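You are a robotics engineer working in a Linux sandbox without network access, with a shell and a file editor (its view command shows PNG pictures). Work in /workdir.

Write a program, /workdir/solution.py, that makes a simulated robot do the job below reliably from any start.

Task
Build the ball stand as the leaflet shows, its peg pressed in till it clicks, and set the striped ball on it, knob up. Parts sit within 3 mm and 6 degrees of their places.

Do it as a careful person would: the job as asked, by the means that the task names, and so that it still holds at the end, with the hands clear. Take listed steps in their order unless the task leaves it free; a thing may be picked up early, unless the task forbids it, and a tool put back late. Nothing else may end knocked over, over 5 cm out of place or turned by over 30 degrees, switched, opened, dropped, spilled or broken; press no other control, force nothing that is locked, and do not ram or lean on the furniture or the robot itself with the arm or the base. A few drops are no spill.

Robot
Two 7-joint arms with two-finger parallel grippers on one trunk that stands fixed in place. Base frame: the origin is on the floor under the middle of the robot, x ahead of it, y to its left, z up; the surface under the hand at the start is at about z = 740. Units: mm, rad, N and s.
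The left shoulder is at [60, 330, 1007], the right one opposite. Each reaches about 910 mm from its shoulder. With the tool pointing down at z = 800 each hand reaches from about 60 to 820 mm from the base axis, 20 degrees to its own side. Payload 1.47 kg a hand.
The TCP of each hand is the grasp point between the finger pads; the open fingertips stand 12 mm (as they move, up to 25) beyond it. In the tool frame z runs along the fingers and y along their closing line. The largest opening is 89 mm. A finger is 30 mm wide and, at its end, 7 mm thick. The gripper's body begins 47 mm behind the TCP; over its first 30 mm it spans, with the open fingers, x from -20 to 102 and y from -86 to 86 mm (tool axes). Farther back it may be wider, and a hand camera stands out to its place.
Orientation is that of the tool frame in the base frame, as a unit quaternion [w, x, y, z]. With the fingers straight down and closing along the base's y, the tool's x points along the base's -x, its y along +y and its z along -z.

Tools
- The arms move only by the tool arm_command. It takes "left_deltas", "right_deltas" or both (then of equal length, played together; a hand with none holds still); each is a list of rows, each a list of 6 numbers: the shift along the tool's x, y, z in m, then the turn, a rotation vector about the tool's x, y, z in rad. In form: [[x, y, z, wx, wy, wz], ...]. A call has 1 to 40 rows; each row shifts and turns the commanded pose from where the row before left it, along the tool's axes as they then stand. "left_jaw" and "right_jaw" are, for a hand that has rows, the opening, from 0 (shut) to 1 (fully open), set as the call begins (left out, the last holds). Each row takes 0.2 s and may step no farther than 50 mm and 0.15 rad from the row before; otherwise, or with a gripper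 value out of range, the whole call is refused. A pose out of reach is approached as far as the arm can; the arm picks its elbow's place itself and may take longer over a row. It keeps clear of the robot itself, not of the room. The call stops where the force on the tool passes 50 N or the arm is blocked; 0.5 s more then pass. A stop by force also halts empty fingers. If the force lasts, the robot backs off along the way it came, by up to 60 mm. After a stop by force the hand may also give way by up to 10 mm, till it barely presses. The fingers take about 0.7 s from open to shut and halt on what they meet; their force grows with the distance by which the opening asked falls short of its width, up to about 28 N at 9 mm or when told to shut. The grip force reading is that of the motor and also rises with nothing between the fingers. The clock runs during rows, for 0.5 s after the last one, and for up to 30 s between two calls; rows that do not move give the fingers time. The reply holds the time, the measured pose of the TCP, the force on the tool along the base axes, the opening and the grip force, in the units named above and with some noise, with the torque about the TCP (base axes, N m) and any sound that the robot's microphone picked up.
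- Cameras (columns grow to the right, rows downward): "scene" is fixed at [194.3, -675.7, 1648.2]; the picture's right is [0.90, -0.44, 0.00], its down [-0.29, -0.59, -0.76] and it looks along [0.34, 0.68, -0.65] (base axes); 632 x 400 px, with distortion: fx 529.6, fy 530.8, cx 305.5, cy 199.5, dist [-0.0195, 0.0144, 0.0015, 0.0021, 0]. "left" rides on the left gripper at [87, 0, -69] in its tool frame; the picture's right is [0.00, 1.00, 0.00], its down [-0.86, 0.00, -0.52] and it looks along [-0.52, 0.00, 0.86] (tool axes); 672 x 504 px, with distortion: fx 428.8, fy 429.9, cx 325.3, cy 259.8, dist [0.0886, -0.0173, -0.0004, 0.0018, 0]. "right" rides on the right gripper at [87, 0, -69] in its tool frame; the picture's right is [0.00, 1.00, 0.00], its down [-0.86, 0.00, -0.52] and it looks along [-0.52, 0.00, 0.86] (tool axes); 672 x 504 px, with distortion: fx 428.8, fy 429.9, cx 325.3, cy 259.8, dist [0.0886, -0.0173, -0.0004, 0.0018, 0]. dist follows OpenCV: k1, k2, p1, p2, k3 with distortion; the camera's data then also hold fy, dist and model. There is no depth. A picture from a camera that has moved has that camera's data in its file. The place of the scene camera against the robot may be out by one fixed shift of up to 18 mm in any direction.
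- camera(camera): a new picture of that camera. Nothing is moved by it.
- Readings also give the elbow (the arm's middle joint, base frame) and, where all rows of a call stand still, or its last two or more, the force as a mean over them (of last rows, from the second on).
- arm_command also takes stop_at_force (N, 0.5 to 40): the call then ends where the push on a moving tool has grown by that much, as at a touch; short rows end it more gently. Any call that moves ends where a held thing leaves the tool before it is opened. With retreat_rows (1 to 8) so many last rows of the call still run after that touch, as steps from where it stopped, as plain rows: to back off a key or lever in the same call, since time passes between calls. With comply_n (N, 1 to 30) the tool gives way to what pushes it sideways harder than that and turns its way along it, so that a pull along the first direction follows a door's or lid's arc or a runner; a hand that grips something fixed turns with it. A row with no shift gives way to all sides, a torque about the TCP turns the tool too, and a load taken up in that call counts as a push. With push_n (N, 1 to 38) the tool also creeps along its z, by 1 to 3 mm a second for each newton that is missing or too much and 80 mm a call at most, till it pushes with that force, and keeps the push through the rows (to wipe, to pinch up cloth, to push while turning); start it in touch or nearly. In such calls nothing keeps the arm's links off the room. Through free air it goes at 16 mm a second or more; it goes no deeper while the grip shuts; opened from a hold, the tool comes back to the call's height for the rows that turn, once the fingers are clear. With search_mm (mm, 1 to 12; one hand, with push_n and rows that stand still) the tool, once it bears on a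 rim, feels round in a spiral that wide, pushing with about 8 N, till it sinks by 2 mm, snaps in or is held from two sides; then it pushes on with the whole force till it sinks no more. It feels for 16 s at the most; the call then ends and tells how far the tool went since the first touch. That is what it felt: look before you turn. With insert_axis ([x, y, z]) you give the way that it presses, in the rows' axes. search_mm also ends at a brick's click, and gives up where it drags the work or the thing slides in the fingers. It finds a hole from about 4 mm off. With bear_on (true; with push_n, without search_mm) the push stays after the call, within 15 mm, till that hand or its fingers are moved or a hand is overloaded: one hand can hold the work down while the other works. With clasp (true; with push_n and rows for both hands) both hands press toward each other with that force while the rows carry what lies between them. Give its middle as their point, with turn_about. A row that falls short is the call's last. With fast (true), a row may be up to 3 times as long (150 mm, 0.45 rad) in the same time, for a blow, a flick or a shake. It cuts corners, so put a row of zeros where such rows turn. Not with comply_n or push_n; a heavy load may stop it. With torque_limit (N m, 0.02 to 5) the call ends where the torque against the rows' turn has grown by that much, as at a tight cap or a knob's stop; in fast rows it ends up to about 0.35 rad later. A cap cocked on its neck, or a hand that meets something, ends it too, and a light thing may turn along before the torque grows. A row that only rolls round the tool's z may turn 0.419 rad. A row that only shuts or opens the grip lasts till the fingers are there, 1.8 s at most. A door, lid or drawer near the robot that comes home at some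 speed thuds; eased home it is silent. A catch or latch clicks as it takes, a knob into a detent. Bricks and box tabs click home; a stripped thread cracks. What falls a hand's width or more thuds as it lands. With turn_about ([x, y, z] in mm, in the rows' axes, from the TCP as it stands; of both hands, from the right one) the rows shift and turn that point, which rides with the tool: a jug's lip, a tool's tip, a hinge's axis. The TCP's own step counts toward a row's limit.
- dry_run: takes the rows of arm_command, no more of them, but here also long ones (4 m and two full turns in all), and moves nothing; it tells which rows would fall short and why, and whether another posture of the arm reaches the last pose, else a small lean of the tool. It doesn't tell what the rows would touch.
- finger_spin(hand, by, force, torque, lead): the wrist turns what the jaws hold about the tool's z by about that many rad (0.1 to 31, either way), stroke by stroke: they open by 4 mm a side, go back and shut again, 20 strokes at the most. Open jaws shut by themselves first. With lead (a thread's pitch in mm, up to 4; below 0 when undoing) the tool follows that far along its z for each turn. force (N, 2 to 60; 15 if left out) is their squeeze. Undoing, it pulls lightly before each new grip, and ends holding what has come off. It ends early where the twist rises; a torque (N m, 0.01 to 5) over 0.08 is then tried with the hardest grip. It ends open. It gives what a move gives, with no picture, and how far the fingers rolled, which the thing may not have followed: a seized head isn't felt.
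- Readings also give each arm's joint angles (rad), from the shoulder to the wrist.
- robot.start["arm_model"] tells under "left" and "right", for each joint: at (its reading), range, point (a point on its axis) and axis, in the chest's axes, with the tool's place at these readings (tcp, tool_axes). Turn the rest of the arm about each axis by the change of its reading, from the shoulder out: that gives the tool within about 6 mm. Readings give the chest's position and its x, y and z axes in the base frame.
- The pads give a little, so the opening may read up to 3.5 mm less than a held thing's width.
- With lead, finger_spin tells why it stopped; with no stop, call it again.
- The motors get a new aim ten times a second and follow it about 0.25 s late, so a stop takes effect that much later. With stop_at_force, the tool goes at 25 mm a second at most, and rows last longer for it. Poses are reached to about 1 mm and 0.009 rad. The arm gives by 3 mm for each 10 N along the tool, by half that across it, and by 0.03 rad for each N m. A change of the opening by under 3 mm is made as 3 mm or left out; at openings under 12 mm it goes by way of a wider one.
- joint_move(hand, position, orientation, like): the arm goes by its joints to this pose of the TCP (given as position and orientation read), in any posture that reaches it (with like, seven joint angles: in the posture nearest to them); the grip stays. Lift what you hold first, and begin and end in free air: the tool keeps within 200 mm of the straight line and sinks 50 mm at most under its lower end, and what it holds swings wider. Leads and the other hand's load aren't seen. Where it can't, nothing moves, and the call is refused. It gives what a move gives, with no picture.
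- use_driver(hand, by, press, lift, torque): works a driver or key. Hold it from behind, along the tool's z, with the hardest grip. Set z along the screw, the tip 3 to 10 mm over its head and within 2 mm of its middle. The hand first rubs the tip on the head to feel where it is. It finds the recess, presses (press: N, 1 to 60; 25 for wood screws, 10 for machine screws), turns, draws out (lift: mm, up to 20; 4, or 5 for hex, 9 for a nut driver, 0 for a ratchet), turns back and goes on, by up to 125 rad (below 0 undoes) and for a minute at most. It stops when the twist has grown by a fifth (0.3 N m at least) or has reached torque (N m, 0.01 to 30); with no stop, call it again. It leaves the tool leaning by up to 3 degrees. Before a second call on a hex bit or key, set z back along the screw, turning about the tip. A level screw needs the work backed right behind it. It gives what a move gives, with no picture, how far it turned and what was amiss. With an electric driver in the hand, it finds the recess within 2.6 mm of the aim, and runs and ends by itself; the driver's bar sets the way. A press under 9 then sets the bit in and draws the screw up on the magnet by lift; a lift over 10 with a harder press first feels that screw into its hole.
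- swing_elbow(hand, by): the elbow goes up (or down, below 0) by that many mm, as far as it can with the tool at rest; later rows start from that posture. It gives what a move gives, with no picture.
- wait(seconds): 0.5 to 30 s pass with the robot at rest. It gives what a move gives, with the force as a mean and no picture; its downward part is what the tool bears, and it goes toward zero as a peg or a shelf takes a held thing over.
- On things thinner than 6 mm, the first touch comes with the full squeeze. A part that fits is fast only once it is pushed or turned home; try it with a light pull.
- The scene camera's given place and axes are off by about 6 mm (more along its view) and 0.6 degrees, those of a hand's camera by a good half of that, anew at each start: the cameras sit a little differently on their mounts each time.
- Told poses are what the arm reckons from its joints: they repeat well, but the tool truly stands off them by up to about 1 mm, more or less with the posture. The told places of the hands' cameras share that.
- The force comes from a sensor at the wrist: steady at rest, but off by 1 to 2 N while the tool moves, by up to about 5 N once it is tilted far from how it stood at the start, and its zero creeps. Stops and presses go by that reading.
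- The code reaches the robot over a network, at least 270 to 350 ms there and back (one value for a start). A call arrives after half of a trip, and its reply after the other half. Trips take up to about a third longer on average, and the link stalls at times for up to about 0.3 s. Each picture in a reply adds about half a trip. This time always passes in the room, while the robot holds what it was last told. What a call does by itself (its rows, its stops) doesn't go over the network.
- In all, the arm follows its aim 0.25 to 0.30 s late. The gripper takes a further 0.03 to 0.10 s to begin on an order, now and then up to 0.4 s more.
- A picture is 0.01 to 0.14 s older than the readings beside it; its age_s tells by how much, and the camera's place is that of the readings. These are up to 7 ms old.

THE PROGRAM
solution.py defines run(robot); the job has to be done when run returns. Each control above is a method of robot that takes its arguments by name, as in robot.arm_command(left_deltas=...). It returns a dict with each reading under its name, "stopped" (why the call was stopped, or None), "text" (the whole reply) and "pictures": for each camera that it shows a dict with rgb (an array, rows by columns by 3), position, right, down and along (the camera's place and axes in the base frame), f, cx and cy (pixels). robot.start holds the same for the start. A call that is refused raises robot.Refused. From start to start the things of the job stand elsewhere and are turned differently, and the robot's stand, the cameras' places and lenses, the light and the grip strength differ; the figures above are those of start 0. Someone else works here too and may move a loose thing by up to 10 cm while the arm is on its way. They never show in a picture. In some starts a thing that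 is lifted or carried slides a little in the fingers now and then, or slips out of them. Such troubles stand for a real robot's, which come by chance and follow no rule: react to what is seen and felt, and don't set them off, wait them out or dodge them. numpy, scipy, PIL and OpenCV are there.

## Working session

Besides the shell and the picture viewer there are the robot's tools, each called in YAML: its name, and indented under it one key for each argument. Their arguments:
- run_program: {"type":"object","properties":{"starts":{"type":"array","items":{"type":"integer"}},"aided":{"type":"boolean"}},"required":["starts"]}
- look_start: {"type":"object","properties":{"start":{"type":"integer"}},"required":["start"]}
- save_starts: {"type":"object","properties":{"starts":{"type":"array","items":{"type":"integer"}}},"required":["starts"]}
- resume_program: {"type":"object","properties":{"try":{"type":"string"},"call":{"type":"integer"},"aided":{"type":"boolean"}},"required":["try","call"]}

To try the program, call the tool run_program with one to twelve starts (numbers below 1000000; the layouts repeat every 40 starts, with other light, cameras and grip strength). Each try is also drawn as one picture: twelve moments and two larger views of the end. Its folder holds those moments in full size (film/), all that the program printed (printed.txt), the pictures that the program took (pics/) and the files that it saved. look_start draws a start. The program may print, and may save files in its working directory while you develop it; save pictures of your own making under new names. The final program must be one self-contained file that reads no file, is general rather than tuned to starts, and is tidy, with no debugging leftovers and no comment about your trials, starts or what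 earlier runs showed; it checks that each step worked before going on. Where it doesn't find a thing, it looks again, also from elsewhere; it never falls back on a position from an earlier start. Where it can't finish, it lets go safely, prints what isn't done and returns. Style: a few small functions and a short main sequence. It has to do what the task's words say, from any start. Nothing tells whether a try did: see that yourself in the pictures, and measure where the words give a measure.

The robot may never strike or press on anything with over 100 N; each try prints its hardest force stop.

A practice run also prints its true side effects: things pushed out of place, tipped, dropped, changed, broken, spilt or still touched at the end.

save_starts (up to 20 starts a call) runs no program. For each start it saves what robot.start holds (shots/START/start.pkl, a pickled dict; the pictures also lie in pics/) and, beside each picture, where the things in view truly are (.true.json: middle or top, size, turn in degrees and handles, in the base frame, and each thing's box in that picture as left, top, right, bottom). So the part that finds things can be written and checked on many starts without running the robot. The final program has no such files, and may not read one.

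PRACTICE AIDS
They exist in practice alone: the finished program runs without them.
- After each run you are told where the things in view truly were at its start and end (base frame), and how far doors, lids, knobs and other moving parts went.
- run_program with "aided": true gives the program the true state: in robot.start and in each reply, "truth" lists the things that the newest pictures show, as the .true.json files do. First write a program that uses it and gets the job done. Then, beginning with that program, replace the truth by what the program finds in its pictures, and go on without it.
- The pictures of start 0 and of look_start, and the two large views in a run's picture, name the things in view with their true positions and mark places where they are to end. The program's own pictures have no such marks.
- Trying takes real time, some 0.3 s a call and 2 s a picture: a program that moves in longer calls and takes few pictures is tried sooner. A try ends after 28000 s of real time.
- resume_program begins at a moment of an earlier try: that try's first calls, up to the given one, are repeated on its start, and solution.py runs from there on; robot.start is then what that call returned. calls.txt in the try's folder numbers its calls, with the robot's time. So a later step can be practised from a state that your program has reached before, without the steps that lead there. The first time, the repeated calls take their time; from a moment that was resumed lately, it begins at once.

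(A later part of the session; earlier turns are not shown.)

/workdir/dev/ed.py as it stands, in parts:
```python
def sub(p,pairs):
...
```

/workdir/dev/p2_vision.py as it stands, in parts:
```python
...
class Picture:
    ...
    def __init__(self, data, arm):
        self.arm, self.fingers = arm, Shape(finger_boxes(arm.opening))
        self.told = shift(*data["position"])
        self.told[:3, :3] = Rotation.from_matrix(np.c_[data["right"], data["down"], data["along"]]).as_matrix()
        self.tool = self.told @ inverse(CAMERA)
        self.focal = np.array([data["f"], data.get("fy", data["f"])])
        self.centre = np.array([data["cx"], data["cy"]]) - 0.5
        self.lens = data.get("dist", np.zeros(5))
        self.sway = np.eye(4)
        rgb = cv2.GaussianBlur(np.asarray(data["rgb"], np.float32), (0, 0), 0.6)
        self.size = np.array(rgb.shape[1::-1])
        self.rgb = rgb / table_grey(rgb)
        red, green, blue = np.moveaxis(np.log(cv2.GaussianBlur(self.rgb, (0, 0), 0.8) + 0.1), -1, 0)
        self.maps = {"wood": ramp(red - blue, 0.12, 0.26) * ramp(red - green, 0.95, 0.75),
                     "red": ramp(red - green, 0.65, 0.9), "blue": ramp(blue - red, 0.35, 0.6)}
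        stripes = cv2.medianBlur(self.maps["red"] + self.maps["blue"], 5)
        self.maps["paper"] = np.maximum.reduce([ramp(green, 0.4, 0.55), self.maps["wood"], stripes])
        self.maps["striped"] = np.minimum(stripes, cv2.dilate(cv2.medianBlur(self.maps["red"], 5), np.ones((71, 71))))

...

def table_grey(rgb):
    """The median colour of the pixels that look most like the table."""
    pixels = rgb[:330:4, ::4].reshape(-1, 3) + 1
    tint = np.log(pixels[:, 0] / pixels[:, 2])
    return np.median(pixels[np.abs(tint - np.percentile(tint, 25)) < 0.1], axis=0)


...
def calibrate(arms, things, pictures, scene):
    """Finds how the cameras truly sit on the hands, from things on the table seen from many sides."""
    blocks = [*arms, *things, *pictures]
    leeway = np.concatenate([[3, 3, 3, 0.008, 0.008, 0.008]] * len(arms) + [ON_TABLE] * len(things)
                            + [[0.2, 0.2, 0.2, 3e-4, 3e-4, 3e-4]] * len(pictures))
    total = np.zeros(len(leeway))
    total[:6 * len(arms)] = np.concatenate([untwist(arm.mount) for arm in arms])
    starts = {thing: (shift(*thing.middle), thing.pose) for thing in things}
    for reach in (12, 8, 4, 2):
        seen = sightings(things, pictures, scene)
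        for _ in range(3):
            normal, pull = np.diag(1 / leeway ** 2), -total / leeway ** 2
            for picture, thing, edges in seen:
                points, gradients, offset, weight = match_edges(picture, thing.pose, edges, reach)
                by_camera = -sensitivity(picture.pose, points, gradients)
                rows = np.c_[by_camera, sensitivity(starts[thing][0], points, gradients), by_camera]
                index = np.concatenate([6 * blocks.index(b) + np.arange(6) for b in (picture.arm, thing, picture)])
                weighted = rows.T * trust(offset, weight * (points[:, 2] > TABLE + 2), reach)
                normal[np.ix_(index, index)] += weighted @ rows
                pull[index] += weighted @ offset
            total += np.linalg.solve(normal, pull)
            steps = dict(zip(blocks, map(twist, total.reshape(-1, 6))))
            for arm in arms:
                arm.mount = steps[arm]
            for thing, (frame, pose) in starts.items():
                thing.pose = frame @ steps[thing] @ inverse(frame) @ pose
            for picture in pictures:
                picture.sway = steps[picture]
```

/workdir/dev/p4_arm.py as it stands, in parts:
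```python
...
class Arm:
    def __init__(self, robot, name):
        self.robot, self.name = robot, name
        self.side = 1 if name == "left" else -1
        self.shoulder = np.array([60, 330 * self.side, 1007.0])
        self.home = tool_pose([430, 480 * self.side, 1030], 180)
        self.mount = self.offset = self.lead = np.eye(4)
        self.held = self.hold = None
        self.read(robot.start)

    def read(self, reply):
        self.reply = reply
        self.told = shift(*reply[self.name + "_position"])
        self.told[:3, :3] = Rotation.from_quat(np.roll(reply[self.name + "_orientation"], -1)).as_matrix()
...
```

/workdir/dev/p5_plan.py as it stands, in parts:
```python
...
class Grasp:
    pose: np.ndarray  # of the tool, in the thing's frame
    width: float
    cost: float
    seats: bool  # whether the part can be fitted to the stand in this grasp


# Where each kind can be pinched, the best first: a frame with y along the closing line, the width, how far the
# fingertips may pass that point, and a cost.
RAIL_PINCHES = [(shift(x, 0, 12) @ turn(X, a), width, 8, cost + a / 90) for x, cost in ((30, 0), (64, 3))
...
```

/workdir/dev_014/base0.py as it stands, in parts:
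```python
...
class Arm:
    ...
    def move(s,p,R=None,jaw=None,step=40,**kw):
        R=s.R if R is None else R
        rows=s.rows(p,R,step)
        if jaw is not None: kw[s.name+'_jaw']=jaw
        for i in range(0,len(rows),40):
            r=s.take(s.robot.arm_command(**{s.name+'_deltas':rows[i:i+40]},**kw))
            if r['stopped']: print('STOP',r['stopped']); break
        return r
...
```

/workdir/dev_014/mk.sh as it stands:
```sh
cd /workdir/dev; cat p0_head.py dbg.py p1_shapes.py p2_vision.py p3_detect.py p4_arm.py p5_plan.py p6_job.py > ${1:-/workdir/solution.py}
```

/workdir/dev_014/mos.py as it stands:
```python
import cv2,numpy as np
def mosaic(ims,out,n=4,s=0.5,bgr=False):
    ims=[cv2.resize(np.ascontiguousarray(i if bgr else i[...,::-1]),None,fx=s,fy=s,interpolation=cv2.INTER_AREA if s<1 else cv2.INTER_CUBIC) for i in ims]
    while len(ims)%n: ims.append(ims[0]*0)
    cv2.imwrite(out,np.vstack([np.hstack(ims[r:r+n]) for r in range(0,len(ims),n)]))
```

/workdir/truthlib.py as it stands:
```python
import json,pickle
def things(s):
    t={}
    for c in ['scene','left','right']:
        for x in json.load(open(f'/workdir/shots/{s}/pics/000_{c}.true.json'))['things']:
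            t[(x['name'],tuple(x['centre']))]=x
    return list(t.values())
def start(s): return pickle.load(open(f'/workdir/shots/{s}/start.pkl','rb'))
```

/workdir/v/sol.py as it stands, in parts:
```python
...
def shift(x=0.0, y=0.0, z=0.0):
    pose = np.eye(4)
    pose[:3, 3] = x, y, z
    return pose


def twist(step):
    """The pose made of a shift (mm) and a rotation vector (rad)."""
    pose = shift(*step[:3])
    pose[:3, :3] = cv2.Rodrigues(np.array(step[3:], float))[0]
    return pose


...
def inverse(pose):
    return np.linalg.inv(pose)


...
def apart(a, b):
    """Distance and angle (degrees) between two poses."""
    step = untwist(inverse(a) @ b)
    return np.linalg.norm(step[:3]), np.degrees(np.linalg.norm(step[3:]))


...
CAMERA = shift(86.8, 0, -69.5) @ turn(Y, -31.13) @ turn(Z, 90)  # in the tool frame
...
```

```bash
cd /workdir/dev; sed -n 1,280p p6_job*
```

```text
# ---------------------------------------------------------------- the work cell

class Cell:
    """The two arms and what is known of the things on the table."""

    def __init__(self, robot):
        self.arms = [Arm(robot, name) for name in ("left", "right")]
        self.things = []
        self.stand = []  # the parts that sit in their places
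        self.site = None  # where the stand is built
        self.cleared = []  # the things that were put out of the way, once for each time
        self.calibrated = self.clicked = False

    def of(self, kind):
        return [thing for thing in self.things if thing.kind == kind]

    def obstacles(self, *but):
        return [thing.solid for thing in self.things if thing not in but]


def travel(cell, arm, goal, **options):
    """Goes up, across over everything and down to the goal. A load is kept low, lest it fall far."""
    points = gripper_points(round(arm.opening if arm.held else WIDEST))[::3]
    if arm.held:
        points = np.r_[points, apply(arm.hold, arm.held.shape.surface)]

    def safe_level(pose):
        above_table = apply(pose, points)[:, 2].min() - TABLE
        lift = 30 - above_table if arm.held else max(130 - above_table, 0)
        while lift < 300 and room([raised(pose, lift)], points, cell.obstacles(arm.held), 28) < 28:
            lift += 10
        return pose[2, 3] + lift
    path = arm.route(goal)
    levels = maximum_filter1d([safe_level(pose) for pose in path], 3)
    arm.go(*(raised(pose, level - pose[2, 3]) for pose, level in zip(path, levels)), goal, **options)


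def park(cell, arm):
    if apart(arm.pose, arm.home)[0] > 5:
        travel(cell, arm, arm.home, opening=WIDEST)
        arm.reset_posture()


# The left camera's places, with the tool's yaw and pitch; the right one's are their mirror images.
VIEWS = [((480, 340, 1140), 180, 31), ((720, 340, 1140), 180, 31), ((700, 220, 1140), 215, 40),
         ((720, 70, 1140), 180, 31), ((480, 70, 1140), 180, 31), ((400, 170, 1090), 20, 0),
         ((590, 30, 1050), 90, 0), ((620, 400, 1050), 270, 0)]


def photograph(cell, aside):
    pictures = []
    for arm in cell.arms:
        park(cell, arm)
    for arm in cell.arms:
        for (x, y, z), yaw, pitch in VIEWS:
            facing = turn(Z, yaw * arm.side) @ turn(Y, pitch + 180)
            eye = np.array([x - aside / 2, (y + aside) * arm.side, z])
            arm.go(shift(*(eye - apply(facing, CAMERA[:3, 3]))) @ facing)
            pictures.append(arm.look())
        park(cell, arm)
    return pictures


def still_there(cell, pictures):
    """Fits the known things anew and returns those that the pictures confirm.

    The stand is fitted as one body. Parts that it hides count as confirmed with it, and the others only move on
    their own if they are plainly elsewhere.
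    """
    hidden = ("peg", "post") if any(ring.pose[2, 3] > TABLE + 60 for ring in cell.of("top ring")) else ("peg",)
    intact = cell.stand and fit(cell.stand, pictures, cell.things, ON_TABLE, (12, 6, 3, 2)) > 0.6
    for thing in cell.things:
        fast = intact and thing in cell.stand and thing.kind != "ball"
        if thing.kind == "leaflet" or fast and thing.kind in hidden:
            yield thing
        elif STILL(thing, (recheck if fast else refit)(thing, pictures, cell.things)) > 0.47:
            yield thing


def find_on_stand(cell, pictures):
    """Looks for missing parts in their places above the lower rail, where the search of the table does not reach."""
    for kind, rail in itertools.product(missing(cell.things), cell.of("lower rail")):
        places = [rail.pose @ place for place in ON_LOWER_RAIL.get(kind, [])]
        trials = [Thing(kind, place) for place in places if not any(sits(part, place, 9) for part in cell.of(kind))]
        scores = [refit(trial, pictures, cell.things) for trial in trials]
        LOG('on stand', kind, scores)
        if max(scores, default=0) > 0.6:
            cell.things.append(trials[np.argmax(scores)])


def recognise(cell, pictures):
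    """Brings what is known of the things up to date with the pictures."""
    find_on_stand(cell, pictures)
    cell.things = list(still_there(cell, pictures))
    cell.stand, found = [part for part in cell.stand if part in cell.things], []
    for kind in missing(cell.things):
        thing = find(kind, pictures, cell.things + found, any_rest=cell.calibrated)
        found += [thing] if thing else []
    cell.things += found
    parts = [thing for thing in found if thing.kind not in ("ball", "leaflet")]
    if not cell.calibrated and len(parts) > 3:
        calibrate(cell.arms, parts, pictures, cell.things)
        cell.calibrated = True
        for arm in cell.arms: LOG('mount', untwist(arm.mount) * [1, 1, 1, 57.3, 57.3, 57.3])
    settle_doubts([thing for thing in cell.things if thing not in cell.stand], pictures, cell.things)
    for thing in found:
        if STILL(thing, refit(thing, pictures, cell.things)) < 0.5 and thing.kind != "leaflet":
            cell.things.remove(thing)
    find_on_stand(cell, pictures)
    for t in cell.things: LOG('THING', t.kind, P(t.pose), 'new' if t in found else '', VS(t))
    for p in pictures: SNAP(p, cell.things, 'survey', bool(missing(cell.things)) or len(_pics) > 20)


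def survey(cell):
    """Looks over the whole table, and again from elsewhere if something is missing."""
    pictures = []
    for aside in (0, 60):
        pictures += photograph(cell, aside)
        recognise(cell, pictures)
        if not missing(cell.things):
            return
    lacking = [kind for kind in missing(cell.things) if kind in PINCHES]
    if lacking:
        raise Trouble("not found: " + ", ".join(lacking))


# ---------------------------------------------------------------- the leaflet's steps

HELD_FAST = ("peg", "post", "top ring")
PEG_TRAVEL = 9  # from where the peg first sticks to its click
ON_LOWER_RAIL = {"peg": [shift(z=5 + PEG_TRAVEL), shift(z=5)], "top ring": [shift(z=74)], "ball": [shift(z=116)],
                 "post": [turn(Z, a) @ shift(NECK) for a in range(0, 360, 90)]}
ENTRY = {"cross rail": 12, "peg": 10, "post": 24, "top ring": 10, "ball": 0}


def free_spots(cell, thing):
    """A few roomy places for the thing, within easy reach of both arms."""
    grid = np.stack(np.meshgrid(np.arange(380, 660, 10.0), np.arange(-330, 331, 10.0)), -1).reshape(-1, 2)
    levels = np.array([np.c_[grid, np.full(len(grid), TABLE + height)] for height in (5, 50)])
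    gap = nearness(levels, cell.obstacles(thing), 200).min(axis=0)
    cost = np.maximum(thing.shape.radius + 70 - gap, 0) / 10 + np.linalg.norm(grid - [450, 0], axis=1) / 100
    for _ in range(3):
        spot = grid[cost.argmin()]
        cost[np.linalg.norm(grid - spot, axis=1) < 70] = np.inf
        yield spot


def ring_place(posts):
    pins = np.array([apply(post.pose, 74 * Z) for post in posts])
    spokes = (pins - pins.mean(axis=0)) @ [1, 1j, 0]
    return shift(*pins.mean(axis=0)) @ turn(Z, np.angle(np.sum(spokes ** 4), deg=True) / 4)


def nest(ring):
    """Where the upright ball sits in a ring."""
    bore, _, _, top, _, _ = ring.shape.turned[0]
    return shift(*apply(ring.pose, (top + np.sqrt(SHAPES["ball"].sphere ** 2 - bore ** 2)) * Z))


def steps(cell):
    """The leaflet's steps after the first: the kind of part, its place and the things that carry it."""
    (lower,), (cross,), (ring,), posts = (cell.of(kind) for kind in ("lower rail", "cross rail", "top ring", "post"))
    yield "cross rail", lower.pose @ turn(Z, 90), [lower]
    yield "peg", raised(cross.pose, 5), [cross]
    for rail, side in itertools.product((lower, cross), (1, -1)):
        yield "post", rail.pose @ shift(side * NECK), [rail]
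    yield "top ring", ring_place(posts), posts
    yield "ball", nest(ring), [ring]


def sits(thing, place, distance, degrees=4):
    """Whether the thing is at the place, in any of the turns that look alike."""
    spin = wrap(heading((inverse(place) @ thing.pose)[:3, 0]) * FOLDS[thing.kind]) / FOLDS[thing.kind]
    point = thing.shape.middle * (thing.kind != "ball")
    return (np.linalg.norm(apply(thing.pose, point) - apply(place, point)) < distance
            and angle(thing.pose[:3, 2], place[:3, 2]) < degrees and abs(spin) < 2 * degrees)


def take_stock(cell):
    """Notes which parts sit in the stand, and returns the steps that are still to do."""
    seated, to_do = cell.stand, []
    cell.stand = [rail for rail in cell.of("lower rail") if tilt(rail.pose) < 4]
    for kind, place, base in steps(cell):
        part = next((part for part in cell.of(kind) if sits(part, place, 4 if part in seated else 2.5)), None)
        if part and all(thing in cell.stand for thing in base) and (cell.clicked or kind != "peg"):
            part.pose = place if kind in HELD_FAST else part.pose
            cell.stand.append(part)
        else:
            to_do.append((kind, place, base))
    return to_do


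# ---------------------------------------------------------------- choosing the next move

def lying_on(cell, thing):
    """The loose parts that the thing would meet if it were lifted."""
    def meets(other):
        outside = thing.surface[nearness(thing.surface, [other.solid], 1) > -2]
        return nearness(outside + np.arange(6, 130, 8)[:, None, None] * Z, [other.solid], 1).min(initial=1) < -2
    return [other for other in cell.things if other.kind in PINCHES and other is not thing and meets(other)]


def in_the_way(cell, part):
    """The loose parts that lie on this one or keep the gripper from it, the likeliest first."""
    def frees(thing):
        return any(moves(cell.arms, part, Target([part.pose]), cell.obstacles(part, thing)))
    near = {thing: np.linalg.norm(thing.middle - part.middle) for thing in cell.things
            if thing.kind in PINCHES and thing is not part}
    return lying_on(cell, part) or sorted((t for t in near if near[t] < 220), key=lambda t: (not frees(t), near[t]))


def stopovers(cell, thing):
    """Targets at which the thing can be let go for a while: for the ball a ring first, then the table."""
    if thing.kind == "ball":
        rings = [ring for ring in cell.stand if ring.kind == "top ring"] + cell.of("cork ring")
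        for slant, ring in itertools.product(range(0, 81, 20), rings):
            yaws = range(0, 360, 30) if slant else [0]
            yield Target([nest(ring) @ turn(Z, yaw) @ turn(Y, slant) for yaw in yaws], [ring])
    rests = RESTS[thing.kind] + [ON_END] * ("rail" in thing.kind)
    for rest, spot in itertools.product(rests, list(free_spots(cell, thing))):
        poses = [on_table(*spot, yaw) @ rest for yaw in range(0, 360, 45)]
        yield Target([pose for pose in poses
                      if nearness(apply(pose, thing.shape.surface), cell.obstacles(thing)).min() > 8])


def awry(kind, pose):
    """How far a thing is from upright. A rail on its side is farther than one on its end."""
    return tilt(pose) + 30 * abs(pose[2, 1]) * ("rail" in kind)


def narrowed(target, test):
    return Target([pose for pose in target.poses if test(pose)], target.base)


def detours(cell, part, target):
    """Stopovers from which the part can be taken on to the target in a new grasp, the easiest first."""
    def best(pose, goal):
        return next(moves(cell.arms, Thing(part.kind, pose), goal, cell.obstacles(part)), None)
    for stopover in stopovers(cell, part):
        poses = [pose for pose in stopover.poses if not sits(part, pose, 15, 10)] if best(part.pose, stopover) else []
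        ways = [(best(part.pose, Target([pose], stopover.base)), best(pose, target)) for pose in poses]
        for there, onward in sorted(filter(all, ways), key=lambda way: way[0].cost + way[1].cost):
            if within_reach(onward):
                yield there.target


def options(cell, kind, target):
    """Things and targets that would further a step, the most direct first."""
    stand = cell.stand if kind != "lower rail" else []
    parts = [part for part in cell.of(kind) if part not in stand]
    intruders = [thing for thing in lying_on(cell, Thing(kind, target.poses[0])) if thing not in [*parts, *target.base]]
    intruders = [thing for thing in intruders if thing not in stand or thing.pose[2, 3] > TABLE + 30]
    free = [part for part in parts if not intruders and not lying_on(cell, part)]
    for part in free:
        yield part, target
    for part in free:
        for stopover in detours(cell, part, target):
            yield part, stopover
    for part in free:
        for stopover in stopovers(cell, part):
            yield part, narrowed(stopover, lambda pose: awry(kind, pose) < awry(kind, part.pose) - 20)
    for thing in intruders or [thing for part in parts for thing in in_the_way(cell, part) if thing not in stand]:
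        for stopover in stopovers(cell, thing) if cell.cleared.count(thing) < 2 and not lying_on(cell, thing) else []:
            yield thing, narrowed(stopover, lambda pose: np.linalg.norm((pose - thing.pose)[:3, 3]) > 50)


def plan(cell, kind, target):
    for thing, goal in options(cell, kind, target):
        for move in itertools.islice(moves(cell.arms, thing, goal, cell.obstacles(thing)), 6):
            LOGMOVE(move)
            if within_reach(move):
                return move
    return None


# ---------------------------------------------------------------- handling

PADS = shift(z=15)  # where things are pinched, in the tool frame
```

```bash
cd /workdir/dev; sed -n 281,560p p6_job*; cat c1.py; cat snaps.py; cat lg.sh
```

```text
NUDGES = [(0, 0), (0, 0), (-1, 0), (1, 0), (0, 0.8), (0, -0.8), (-2, 0), (2, 0)]  # along the tool's x and y, try by try


def track(cell, group, picture, leeway, reaches=(12, 6, 3, 2), least=0.3, frame=None):
    """Follows things in a near picture, unless it shows too little of them."""
    before = [t.pose for t in group]; score = -1.0
    if edge_count(sightings(group, [picture], cell.things)) > 40:
        score = fit(group, [picture], cell.things, leeway, reaches, frame)
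        LOG('track', [t.kind for t in group], float(score), D(before[0], group[0].pose), VS(group[0]))
        if score < least:
            SNAP(picture, cell.things, 'not there')
            raise Trouble(f"the {group[0].kind} is not where it should be")


def take(cell, move):
    arm, thing, grasp = move.arm, move.thing, move.grasp
    thing.pose, leeway = move.pick, FREE if thing.kind == "ball" else ON_TABLE
    travel(cell, arm, backed(thing.pose @ grasp.pose, HOVER), opening=grasp.width + SLACK)
    for distances in ((45,), (6, 0)):
        picture = arm.look()
        track(cell, [thing], picture, leeway, least=0.45)
        SNAP(picture, cell.things, 'hover')
        for distance in distances:
            arm.go(backed(thing.pose @ grasp.pose, distance), stop_at_force=8)
    move.pick = thing.pose
    picture = arm.look()
    track(cell, [thing], picture, leeway, (6, 3, 2))
    SNAP(picture, cell.things, 'before')
    if apart(arm.pose, thing.pose @ grasp.pose)[0] > 4:
        raise Trouble(f"the fingers did not get round the {thing.kind}")
    arm.grip(0)
    if abs(arm.opening - grasp.width) > 3.5:
        raise Trouble(f"the fingers did not close on the {thing.kind}")
    picture = arm.look()
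    miss = untwist(inverse(arm.pose) @ thing.pose @ grasp.pose)
    thing.pose = arm.pose @ twist(miss * [1, 0, 1, 0, 1, 0]) @ inverse(grasp.pose)
    track(cell, [thing], picture, leeway if thing.kind in ("ball", "top ring") else SLIDING, (6, 3, 2), 0)
    track(cell, [thing], picture, ACROSS_PADS, (6, 3, 2), 0, arm.pose @ PADS)
    SNAP(picture, cell.things, 'gripped')
    arm.held, arm.hold = thing, inverse(arm.pose) @ thing.pose
    LOG('hold', untwist(arm.hold @ grasp.pose) * [1, 1, 1, 57.3, 57.3, 57.3])
    arm.go(raised(arm.pose, 30))
    DROP(cell, arm, thing)


def check_hold(cell, move, picture):
    """Finds how the part sits in the fingers by now: it may have sagged and swung between the pads."""
    arm, thing, start = move.arm, move.thing, move.thing.pose
    down = -(arm.pose + move.pick @ move.grasp.pose)[2]
    frame = arm.pose @ PADS @ turn(Y, heading((down[2], down[0])))
    leeway, gain = (FREE, 0.04) if thing.kind == "top ring" else (ALONG_PADS, 0.1)
    for pitch, sag in itertools.product((0, -7, 7, -15, 15), (0, 3, 6)):
        slid = frame @ shift(z=sag) @ turn(Y, pitch) @ inverse(frame) @ start
        score = adopt(thing, slid, [picture], cell.things, leeway, frame, 0.3, gain)
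        if score > 0.62:
            break
    track(cell, [thing], picture, ACROSS_PADS, (3, 2), 0, arm.pose @ PADS)
    arm.hold = inverse(arm.pose) @ thing.pose
    LOG('held', float(score), VS(thing))
    if score < 0.35:
        SNAP(picture, cell.things, 'slid')
        raise Trouble(f"the {thing.kind} has slid in the fingers")


def take_aim(cell, move):
    """Looks at the part in the fingers and at the things that will carry it."""
    if abs(move.arm.opening - move.grasp.width) > 3.5:
        raise Trouble(f"the {move.thing.kind} has slid in the fingers")
    picture, base = move.arm.look(), move.target.base
    if edge_count(sightings([move.thing], [picture], cell.things)) > 40:
        check_hold(cell, move, picture)
    if base:
        track(cell, cell.stand if base[0] in cell.stand else base, picture, ON_TABLE)
    if base and "rail" in base[0].kind:
        track(cell, base, picture, ON_TABLE, (3, 2), 0)
    SNAP(picture, cell.things, 'aim')


def deliver(cell, move):
    """Carries the part to its target and lowers it until it is home, with new aim if it sticks.
    Returns its place."""
    arm, target = move.arm, move.target
    anchor = target.base[0] if target.base else Thing("table", np.eye(4))
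    relative = inverse(anchor.pose) @ move.place

    def tool(height, nudge=(0, 0)):
        return raised(anchor.pose @ relative @ inverse(arm.hold), height) @ shift(*nudge)
    travel(cell, arm, tool(target.entry + 35))
    take_aim(cell, move)
    for attempt, nudge in enumerate(NUDGES):
        arm.go(tool(target.entry + 10), stop_at_force=15)
        take_aim(cell, move)
        for height in (6, 2.5):
            arm.go(tool(target.entry + height, nudge), stop_at_force=15)
        left = arm.bear_down(tool(0, nudge), 10 if target.entry else 4)
        LOG('SEAT', move.thing.kind, attempt, float(left), D(tool(0), arm.pose))
        if left < (target.entry / 2 + 1 if target.entry else 3 + 2 * attempt):
            if left > 2.2 and target.entry and move.thing.kind != "peg":
                arm.bear_down(tool(0), 22)
            return anchor.pose @ relative
        arm.go(raised(arm.pose, max(target.entry + 8 - left, 5)))
    raise Trouble(f"the {move.thing.kind} does not go into its place")


def put_back(cell, move):
    arm, tool = move.arm, move.pick @ inverse(move.arm.hold)
    with contextlib.suppress(Trouble):
        travel(cell, arm, raised(tool, 45))
    if arm.held:
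        arm.play(arm.route(raised(arm.pose, TABLE - 8 - move.thing.surface[:, 2].min()))[1:], stop_at_force=4)


def release(move):
    move.arm.held = None
    move.arm.grip(move.grasp.width + SLACK)
    move.arm.go(backed(move.arm.pose, HOVER))


def transfer(cell, move):
    """Takes a thing to its target and sees that it stays there. After a setback, the hand is left empty."""
    thing = move.thing
    cell.stand = [part for part in cell.stand if part is not thing]
    try:
        take(cell, move)
        place = deliver(cell, move)
    except (Trouble, move.arm.robot.Refused):
        move.grasp.cost += 1
        if move.arm.held:
            put_back(cell, move)
        raise
    finally:
        release(move)
    picture, thing.pose = move.arm.look(), place
    if move.target.final and move.target.base:
        track(cell, [*cell.stand, thing], picture, ON_TABLE)
    if move.target.final and thing.kind in HELD_FAST:
        track(cell, [thing], picture, FIXED, least=0.35)
    else:
        track(cell, [thing], picture, FREE if thing.kind == "ball" else ON_TABLE, least=0.45)
    LOG('RESULT', thing.kind, D(place, thing.pose), VS(thing))
    SNAP(picture, cell.things, 'after')
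    FAKE(move)
    park(cell, move.arm)


def press_peg(cell, peg, cross):
    """Presses the peg home with the shut fingers."""
    def tool(yaw, height):
        return tool_pose(apply(cross.pose, (5 + peg.shape.high[2] + fingertip(0) + height) * Z), yaw)
    arm, yaw = min(itertools.product(cell.arms, range(0, 360, 30)), key=lambda way:
                   way[0].strain(tool(way[1], 0)) + crowding(tool(way[1], 0), 0, cell.obstacles(peg)))
    travel(cell, arm, tool(yaw, 60), opening=0)
    picture = arm.look()
    track(cell, [*cell.stand, peg], picture, ON_TABLE)
    arm.go(tool(yaw, 20), stop_at_force=15)
    left = arm.bear_down(tool(yaw, 0), 28)
    LOG('PRESS', float(left))
    cell.clicked = abs(left) < 2.5
    peg.pose = raised(cross.pose, 5 if cell.clicked else 5 + left)
    arm.go(raised(arm.pose, 60))
    picture = arm.look()
    track(cell, [*cell.stand, peg], picture, ON_TABLE)
    SNAP(picture, cell.things, 'pressed')
    park(cell, arm)
    if not cell.clicked:
        raise Trouble("the peg did not click home")


def raking_poses(centre, bearing):
    """Poses of the shut fingers just above the table, beside a ball and at this bearing from it."""
    for radius, spin, way, lean in itertools.product((66, 70, 74), (0, 180), range(0, 360, 15), range(0, 50, 5)):
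        tip = apply(on_table(*centre[:2], bearing), radius * X)
        pose = tool_pose(tip, bearing + spin, np.radians(lean) * turn(Z, way)[:3, 0])
        yield radius, raised(backed(pose, fingertip(0)), 4 + 15 * abs(pose[2, 0]) + 7 * abs(pose[2, 1]))


def swing_knob(cell, ball):
    """Rakes the knob of a tipped ball round toward the nearer arm, which can then grasp it."""
    centre, facing = ball.pose[:3, 3], heading(ball.pose[:3, 2])
    arm = min(cell.arms, key=lambda arm: np.linalg.norm(arm.shoulder - centre))
    sweep, poses = np.clip(wrap(heading(arm.shoulder - centre) - facing), -60, 60), []
    for bearing in facing + np.linspace(-26, abs(sweep) - 12, 8) * np.sign(sweep):
        obstacles = cell.obstacles(ball) + [(SHAPES["sphere"], ball.pose) if poses else ball.solid]
        ranked = sorted(((arm.strain(pose) + radius / 3 + (apart(pose, poses[-1])[1] / 10 if poses else 0), pose)
                         for radius, pose in raking_poses(centre, bearing)), key=lambda entry: entry[0])
        pose = next((pose for cost, pose in ranked if cost < np.inf and crowding(pose, 0, obstacles) < np.inf), None)
        if pose is None or poses and apart(pose, poses[-1])[1] > 45:
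            break
        poses.append(pose)
    for p in poses: LOG('SWING', facing, P(p), np.linalg.norm((p @ shift(z=24.5))[:2, 3] - centre[:2]))
    if len(poses) > 3 and arm.reaches(backed(poses[0], HOVER), *poses):
        travel(cell, arm, backed(poses[0], HOVER), opening=0)
        picture = arm.look()
        track(cell, [ball], picture, FREE)
        SNAP(picture, cell.things, 'swing')
        poses = [shift(*(ball.pose[:2, 3] - centre[:2])) @ pose for pose in poses]
        arm.go(poses[0], stop_at_force=8)
        arm.play(arm.route(*poses)[1:], stop_at_force=8)
        arm.go(raised(backed(arm.pose, HOVER), 20))


# ---------------------------------------------------------------- the job

def advance(cell, kind, target):
    """Makes one move that brings a part of this kind nearer to its target."""
    move, (ball,) = plan(cell, kind, target), cell.of("ball")
    if not move:
        if tilt(ball.pose) > 100:
            swing_knob(cell, ball)
        raise Trouble(f"no grasp brings the {kind} to its place as things lie")
    try:
        transfer(cell, move)
    except Trouble:
        cell.things.remove(move.thing)  # it has to be found anew
        raise
    if move.thing.kind != kind or move.thing.kind == "post" and not move.target.final:
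        cell.cleared.append(move.thing)


def work_on(cell, kind, place, base):
    """Takes the next action toward one of the leaflet's steps; the lower rail is laid out before all others."""
    (lower,), (peg,) = cell.of("lower rail"), cell.of("peg")
    astray = cell.site is None or np.linalg.norm(lower.pose[:2, 3] - cell.site) > 25
    if not cell.stand or kind == "cross rail" and astray:
        cell.site = next(free_spots(cell, lower))
        advance(cell, "lower rail", Target([on_table(*cell.site, yaw) for yaw in (45, -45)], final=True))
    elif kind == "peg" and sits(peg, raised(place, PEG_TRAVEL), PEG_TRAVEL + 3, 15):
        press_peg(cell, peg, base[0])
    else:
        advance(cell, kind, Target([raised(place, PEG_TRAVEL * (kind == "peg"))], base, ENTRY[kind], final=True))


def give_up(cell, robot, to_do):
    with contextlib.suppress(Trouble, robot.Refused):
        for arm in cell.arms:
            park(cell, arm)
    print("Not done:", ", ".join(kind for kind, _, _ in to_do) or "the check of all the steps")


def run(robot):
    """Works through the steps. The whole table is looked over first, last, and after each setback."""
    cell, to_do, setbacks = Cell(robot), [], 0
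    SETUP(robot)
    for _ in range(60):
        try:
            if setbacks or not to_do:
                survey(cell)
                to_do = take_stock(cell)
            if not to_do:
                print("The stand is built and the ball sits on it.")
                return
            work_on(cell, *to_do[0])
            to_do, setbacks = take_stock(cell), 0
        except (Trouble, robot.Refused) as trouble:
            LOG('TROUBLE', trouble)
            print(f"Setback: {trouble}.")
            setbacks += 1
        if setbacks > 8 or OVERTIME():
            break
    give_up(cell, robot, to_do)
import sys,pickle,glob,os
sys.path.insert(0,'/workdir/v'); os.chdir('/workdir/v')
from final import *
np.set_printoptions(suppress=True,precision=2,linewidth=200)
rows=[]
for f in sorted(glob.glob('/workdir/shots/*/start.pkl'),key=lambda f:int(f.split('/')[-2])):
    s=pickle.load(open(f,'rb')); n=int(f.split('/')[-2]); r=[]
    for h in ('left','right'):
        T=shift(*s[h+'_position']); T[:3,:3]=Rotation.from_quat(np.roll(s[h+'_orientation'],-1)).as_matrix()
        d=s['pictures'][h]; C=shift(*d['position']); C[:3,:3]=Rotation.from_matrix(np.c_[d['right'],d['down'],d['along']]).as_matrix()
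        r.append(np.r_[untwist(inverse(T)@C@inverse(CAMERA))*[1,1,1,57.3,57.3,57.3],d['f']])
    rows.append(r)
    if n in (62,90): print(n,r)
a=np.array(rows).reshape(-1,7); print(len(a),a.mean(0),a.std(0),np.abs(a-a.mean(0)).max(0))
# usage: snaps.py run out.png scale idx...   (overlay of model edges on the snapped pictures)
exec(open('/workdir/dev/off.py').read())
def snaps(run,want=None):
    out={}
    with open(f'/workdir/runs/{run}/snaps.pkl','rb') as f:
        while True:
            try: i,d=pickle.load(f)
            except EOFError: break
            if want is not None and not (want(i,d) if callable(want) else i in want): continue
            d['rgb']=cv2.imdecode(d['rgb'],1)[...,::-1]
            a=FA(d['hand']); a.opening=d['opening']; a.mount=d['mount']
            p=Picture(d,a); p.raw=d['rgb']; p.tag=d['tag']; p.things=[Thing(k,q) for k,q in d['things']]
            out[i]=p
    return out
if __name__=='__main__':
    idx=[int(i) for i in sys.argv[4:]]; S=snaps(sys.argv[1],idx); s=float(sys.argv[3])
    ims=[]
    for i in idx:
        p=S[i]; im=np.ascontiguousarray(draw(p,[t for t in p.things if t.kind!='leaflet'],max(s,1)))
        cv2.putText(im,f'{i} {p.tag}',(5,25),0,0.9,(255,255,255),2); ims.append(im)
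    mosaic(ims,sys.argv[2],min(len(ims),max(1,int(2100/(672*s)))),min(s,1))
# usage: lg.sh run from to [extra-exclude]
awk -v a=$2 -v b=$3 '$1>=a && $1<=b' /workdir/runs/$1/log.txt | grep -v "picture\| find ${4:+\\|$4}" | cut -c1-${W:-190}
```

```bash
cd /workdir/dev; cat ed.py off.py mk.sh; ls /workdir/runs | tail -14; python - <<'E'
from ed import sub
sub('p2_vision.py',[
('''        self.told = shift(*data["position"])
        self.told[:3, :3] = Rotation.from_matrix(np.c_[data["right"], data["down"], data["along"]]).as_matrix()
        self.tool = self.told @ inverse(CAMERA)
''','''        self.told = camera_pose(data)
        self.tool = self.told @ inverse(arm.camera)
'''),
('''def table_grey(rgb):''','''def camera_pose(data):
    axes = Rotation.from_matrix(np.c_[data["right"], data["down"], data["along"]])
    return twist(np.r_[data["position"], axes.as_rotvec()])


def table_grey(rgb):'''),
('[[3, 3, 3, 0.008, 0.008, 0.008]]','[[3, 3, 6, 0.008, 0.008, 0.008]]'),
])
sub('p4_arm.py',[
('''        self.read(robot.start)
''','''        self.read(robot.start)
        # The camera's design place holds unless its data differ from it by more than the readings' error.
        stated = inverse(self.told) @ camera_pose(robot.start["pictures"][name])
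        self.camera = CAMERA if apart(stated, CAMERA)[0] < 1.8 else stated
'''),
])
sub('p5_plan.py',[
('''    seats: bool  # whether the part can be fitted to the stand in this grasp
''','''    seats: bool  # whether the part can be fitted to the stand in this grasp

    def holds(self, opening):
        return abs(opening - self.width) < max(3.5, self.width / 6)
'''),
])
sub('p6_job.py',[
('    if abs(arm.opening - grasp.width) > 3.5:','    if not grasp.holds(arm.opening):'),
('    if abs(move.arm.opening - move.grasp.width) > 3.5:','    if not move.grasp.holds(move.arm.opening):'),
])
E
```

```text
def sub(p,pairs):
    p='/workdir/dev/'+p; s=open(p).read()
    for pair in pairs:
        if len(pair)==3:
            a,z,b=pair; assert s.count(a)==1,(p,a,s.count(a)); i=s.index(a); j=s.index(z,i+1) if z else len(s); s=s[:i]+b+s[j:]
        else:
            a,b=pair; assert s.count(a)==1,(p,a,s.count(a)); s=s.replace(a,b)
    open(p,'w').write(s)
import pickle,glob,time,sys,os
import numpy as np
np.set_printoptions(suppress=True,precision=2,linewidth=150)
for f in ['p0_head','p1_shapes','p2_vision','p3_detect']:
    if os.path.exists(f'/workdir/dev/{f}.py'): exec(compile(open(f'/workdir/dev/{f}.py').read(),f,'exec'))
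sys.path.insert(0,'/workdir');sys.path.insert(0,'/workdir/dev')
from mos import mosaic
import truthlib
class FA:
    def __init__(s,n): s.name=n;s.mount=np.eye(4);s.opening=88.8
def load(f):
    P,T=pickle.load(open(f,'rb')); arms={n:FA(n) for n in('left','right')}
    pics=[]
    for p in P:
        arms[p['hand']].opening=p['opening']; q=Picture(p,arms[p['hand']]); q.raw=p['rgb']; pics.append(q)
    return list(arms.values()),pics,T
KIND={'lower rail':'lower rail','cross rail':'cross rail','slotted post':'post','top ring':'top ring','peg block':'block','cork ring':'cork ring','locking peg':'peg','striped ball':'ball','leaflet':'leaflet'}
def from_truth(T):
    out=[]
    for t in T:
        k=KIND.get(t['name'])
        if k is None or k=='leaflet' or (k=='ball' and t['tilt']>2): continue
        th=Thing(k,on_table(*t['centre'][:2],t['yaw'])@RESTS[k][0])
        if k=='ball': th.pose[2,3]=t['centre'][2]-13
        out.append(th)
    return out
def draw(pic,things,s=1,crop=None):
    im=cv2.resize(np.clip(255*(pic.raw/np.percentile(pic.raw,99.7))**0.8,0,255).astype('uint8'),None,fx=s,fy=s,interpolation=cv2.INTER_CUBIC)
    for t in things:
        e=visible_edges(pic,t,things)
        if len(e[0]):
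            for u,v in pic.project(apply(t.pose,e[0]))[0]: cv2.circle(im,(int((u+.5)*s),int((v+.5)*s)),0 if s<2 else 1,(0,255,255) if t.kind!='cross rail' else (255,0,255),-1)
    return im
D=lambda a,b:untwist(inverse(a)@b); STILL=lambda t,s:s
cd /workdir/dev; cat p0_head.py dbg.py p1_shapes.py p2_vision.py p3_detect.py p4_arm.py p5_plan.py p6_job.py > ${1:-/workdir/solution.py}
018_start77
018_start85
019_start43
019_start52
019_start55
019_start57
019_start59
019_start60
019_start61
019_start62
019_start64
019_start65
019_start90
019_start91
```

```bash
cd /workdir/dev; sed -i 's/s.mount=np.eye(4);s.opening=88.8/s.mount=np.eye(4);s.opening=88.8;s.camera=CAMERA/' off.py; cat dbg.py; grep -n "TROUBLE\|LOST\|MOVE\|find top" /workdir/runs/019_start90/log.txt | cut -c1-200 | tail -50
```

```text
import pickle, time as _time
np.set_printoptions(suppress=True, precision=2, linewidth=200)
_log = open('log.txt', 'w'); _pics = []; _t0 = _time.time(); _truth = [None]
KIND={'lower rail':'lower rail','cross rail':'cross rail','slotted post':'post','top ring':'top ring','peg block':'block','cork ring':'cork ring','locking peg':'peg','striped ball':'ball','leaflet':'leaflet'}
def LOG(*a):
    print('%4d' % (_time.time() - _t0), *[round(x, 2) if isinstance(x, float) else x for x in a], file=_log, flush=True)
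_recent = []
def KEEP(picture, data):
    picture.index = len(_pics); _pics.append(1)
    d = dict(data); d.update(hand=picture.arm.name, opening=picture.arm.opening)
    d['rgb'] = cv2.imencode('.png', data['rgb'][..., ::-1])[1]
    picture.data = d
    LOG('picture', picture.index)
def SNAP(picture, things, tag='', keep=True):
    d = dict(picture.data); d.update(mount=picture.arm.mount, things=[(t.kind, t.pose.copy()) for t in things], tag=tag)
    if not keep: d['rgb'] = cv2.imencode('.jpg', cv2.imdecode(d['rgb'], 1), [cv2.IMWRITE_JPEG_QUALITY, 97])[1]
    with open('snaps.pkl', 'ab') as f: pickle.dump((picture.index, d), f)
def LOGCALL(arm, goal, opening, options):
    r = arm.reply; n = arm.name
    extra = [l for l in r['text'].split('\n') if not l.startswith(('left_', 'right_', 'time_s', 'chest', 'stopped', 'left joints', 'right joints'))]
    LOG('  call', n[0], r['time_s'], arm.pose[:3, 3].round(1), 'err', (untwist(inverse(goal) @ arm.pose) * [1, 1, 1, 57.3, 57.3, 57.3]).round(1), 'F', r[n + '_wrist_force'], 'open', r[n + '_opening'], r[n + '_grip_force'],
        ' '.join(str(v) for k, v in options.items() if 'jaw' not in k), (r['stopped'] or '').replace('the force on the tool changed by as much as was asked', 'touch').split('; the commanded')[0][:200], [e[:200] for e in extra] or '')
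def P(pose):
    return '%s yaw %.1f tilt %.1f' % (pose[:3, 3].round(2), heading(pose[:3, 0]), angle(pose[:3, 2], Z))
def D(a, b):
    return untwist(inverse(a) @ b) * [1, 1, 1, 57.3, 57.3, 57.3]
def LOGMOVE(m):
    a, b = m.pick @ m.grasp.pose, m.place @ m.grasp.pose
    LOG('MOVE', m.thing.kind, m.arm.name, 'final' if m.target.final else 'stop', 'cost %.1f' % m.cost, m.pick[:3, 3].round(), 'tilt %.0f lean %.0f ->' % (tilt(m.pick), 180 - tilt(a)), m.place[:3, 3].round(), 'tilt %.0f lean %.0f' % (tilt(m.place), 180 - tilt(b)))
def VS(thing):
    for T in _recent[:-17:-1]:
        c = [x for x in T if KIND.get(x['name']) == thing.kind]
        if c:
            x = min(c, key=lambda x: np.linalg.norm(thing.middle - x['centre']))
            if thing.kind == 'post' and np.linalg.norm(thing.middle - x['centre']) > 25: continue
            e = (heading(thing.pose[:3, 0]) - x['yaw'] + 45) % 90 - 45
            return '| vs truth %s yaw %.1f tilt %.1f/%.1f' % ((thing.middle - x['centre']).round(1), e, tilt(thing.pose), x['tilt'])
    return ''
def STILL(thing, score):
    LOG('still', thing.kind, float(score), VS(thing)); return score
DROPS = []
def DROP(cell, arm, thing):
    if thing.kind in DROPS:
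        DROPS.remove(thing.kind); arm.go(raised(arm.pose, 40)); arm.held = None
        arm.play(arm.route(shift(-30, 0, 60) @ arm.pose)[1:], 60); LOG('DROPPED', thing.kind)
        raise Trouble('test drop of the ' + thing.kind)
FAKES = []
def FAKE(move):
    if move.target.final and move.thing.kind in FAKES:
        FAKES.remove(move.thing.kind); raise Trouble('test: forget the ' + move.thing.kind)
def SETUP(robot):
    import os
    LOG('cwd', os.getcwd())
    rail = [t for t in robot.start.get('truth', []) if t['name'] == 'lower rail']
    LOG(rail)
    if rail and np.linalg.norm(np.array(rail[0]['centre'][:2]) - TESTAT) < 3: FAKES.extend(['cross rail', 'peg', 'post', 'top ring', 'ball'])
TESTAT = [0, 0]
def OVERTIME():
    return _time.time() - _t0 > 3300
41: 104 find top ring [(0.89, [803.0, -58.0, 745.0]), (0.84, [801.0, -58.0, 745.0]), (0.8, [803.0, -58.0, 745.0]), (0.79, [803.0, -58.0, 745.0])]
93: 464 MOVE lower rail left final cost 0.1 [519. 206. 740.] tilt 0 lean 0 -> [380. 130. 740.] tilt 0 lean 0
130: 519 MOVE cross rail right final cost 1.6 [548.  69. 740.] tilt 0 lean 0 -> [381. 130. 740.] tilt 0 lean 0
172: 593 MOVE peg left stop cost 1.3 [448.  -6. 748.] tilt 90 lean 0 -> [462.  -8. 748.] tilt 90 lean 0
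237: 642 MOVE peg left final cost 15.8 [458.  -6. 748.] tilt 90 lean 50 -> [381. 130. 754.] tilt 0 lean 40
290: 714 MOVE post left final cost 0.0 [678. 257. 740.] tilt 0 lean 0 -> [344.  91. 740.] tilt 0 lean 0
358: 783 MOVE post left final cost 0.0 [629. 124. 740.] tilt 0 lean 0 -> [420. 169. 740.] tilt 0 lean 0
401: 828 MOVE post left final cost 0.0 [503. 306. 740.] tilt 0 lean 0 -> [421.  91. 740.] tilt 0 lean 0
444: 876 MOVE post left final cost 2.1 [717. 172. 740.] tilt 0 lean 0 -> [343. 165. 740.] tilt 0 lean 0
487: 934 MOVE top ring right stop cost 14.7 [801. -61. 740.] tilt 0 lean 30 -> [ 380. -100.  740.] tilt 0 lean 30
501: 951 TROUBLE the fingers did not close on the top ring
556:1042 find top ring [(0.91, [801.0, -62.0, 745.0]), (0.81, [801.0, -62.0, 745.0]), (0.8, [801.0, -62.0, 745.0]), (0.8, [801.0, -62.0, 745.0])]
571:1059 MOVE top ring right stop cost 15.7 [801. -62. 740.] tilt 0 lean 30 -> [ 380. -100.  740.] tilt 0 lean 30
585:1076 TROUBLE the fingers did not close on the top ring
640:1181 find top ring [(0.91, [800.0, -63.0, 745.0]), (0.81, [800.0, -63.0, 745.0]), (0.81, [800.0, -63.0, 745.0]), (0.8, [800.0, -63.0, 745.0])]
655:1203 MOVE top ring right stop cost 16.7 [800. -63. 740.] tilt 0 lean 30 -> [ 380. -100.  740.] tilt 0 lean 30
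668:1221 TROUBLE the top ring is not where it should be
723:1310 find top ring [(0.91, [826.0, -119.0, 745.0]), (0.82, [826.0, -119.0, 745.0]), (0.82, [826.0, -119.0, 745.0]), (0.81, [826.0, -119.0, 745.0])]
738:1327 MOVE top ring right stop cost 13.7 [ 826. -119.  740.] tilt 0 lean 20 -> [ 380. -100.  740.] tilt 0 lean 20
756:1357 LOST top ring time_s: 943.7
780:1360 TROUBLE the top ring has slid in the fingers
835:1445 find top ring []
902:1543 find top ring []
916:1545 TROUBLE not found: top ring
970:1627 find top ring []
1037:1716 find top ring []
1051:1718 TROUBLE not found: top ring
1105:1798 find top ring []
1172:1891 find top ring []
1186:1893 TROUBLE not found: top ring
1240:1980 find top ring []
1307:2072 find top ring []
1321:2074 TROUBLE not found: top ring
1375:2161 find top ring []
1442:2252 find top ring []
1456:2254 TROUBLE not found: top ring
```

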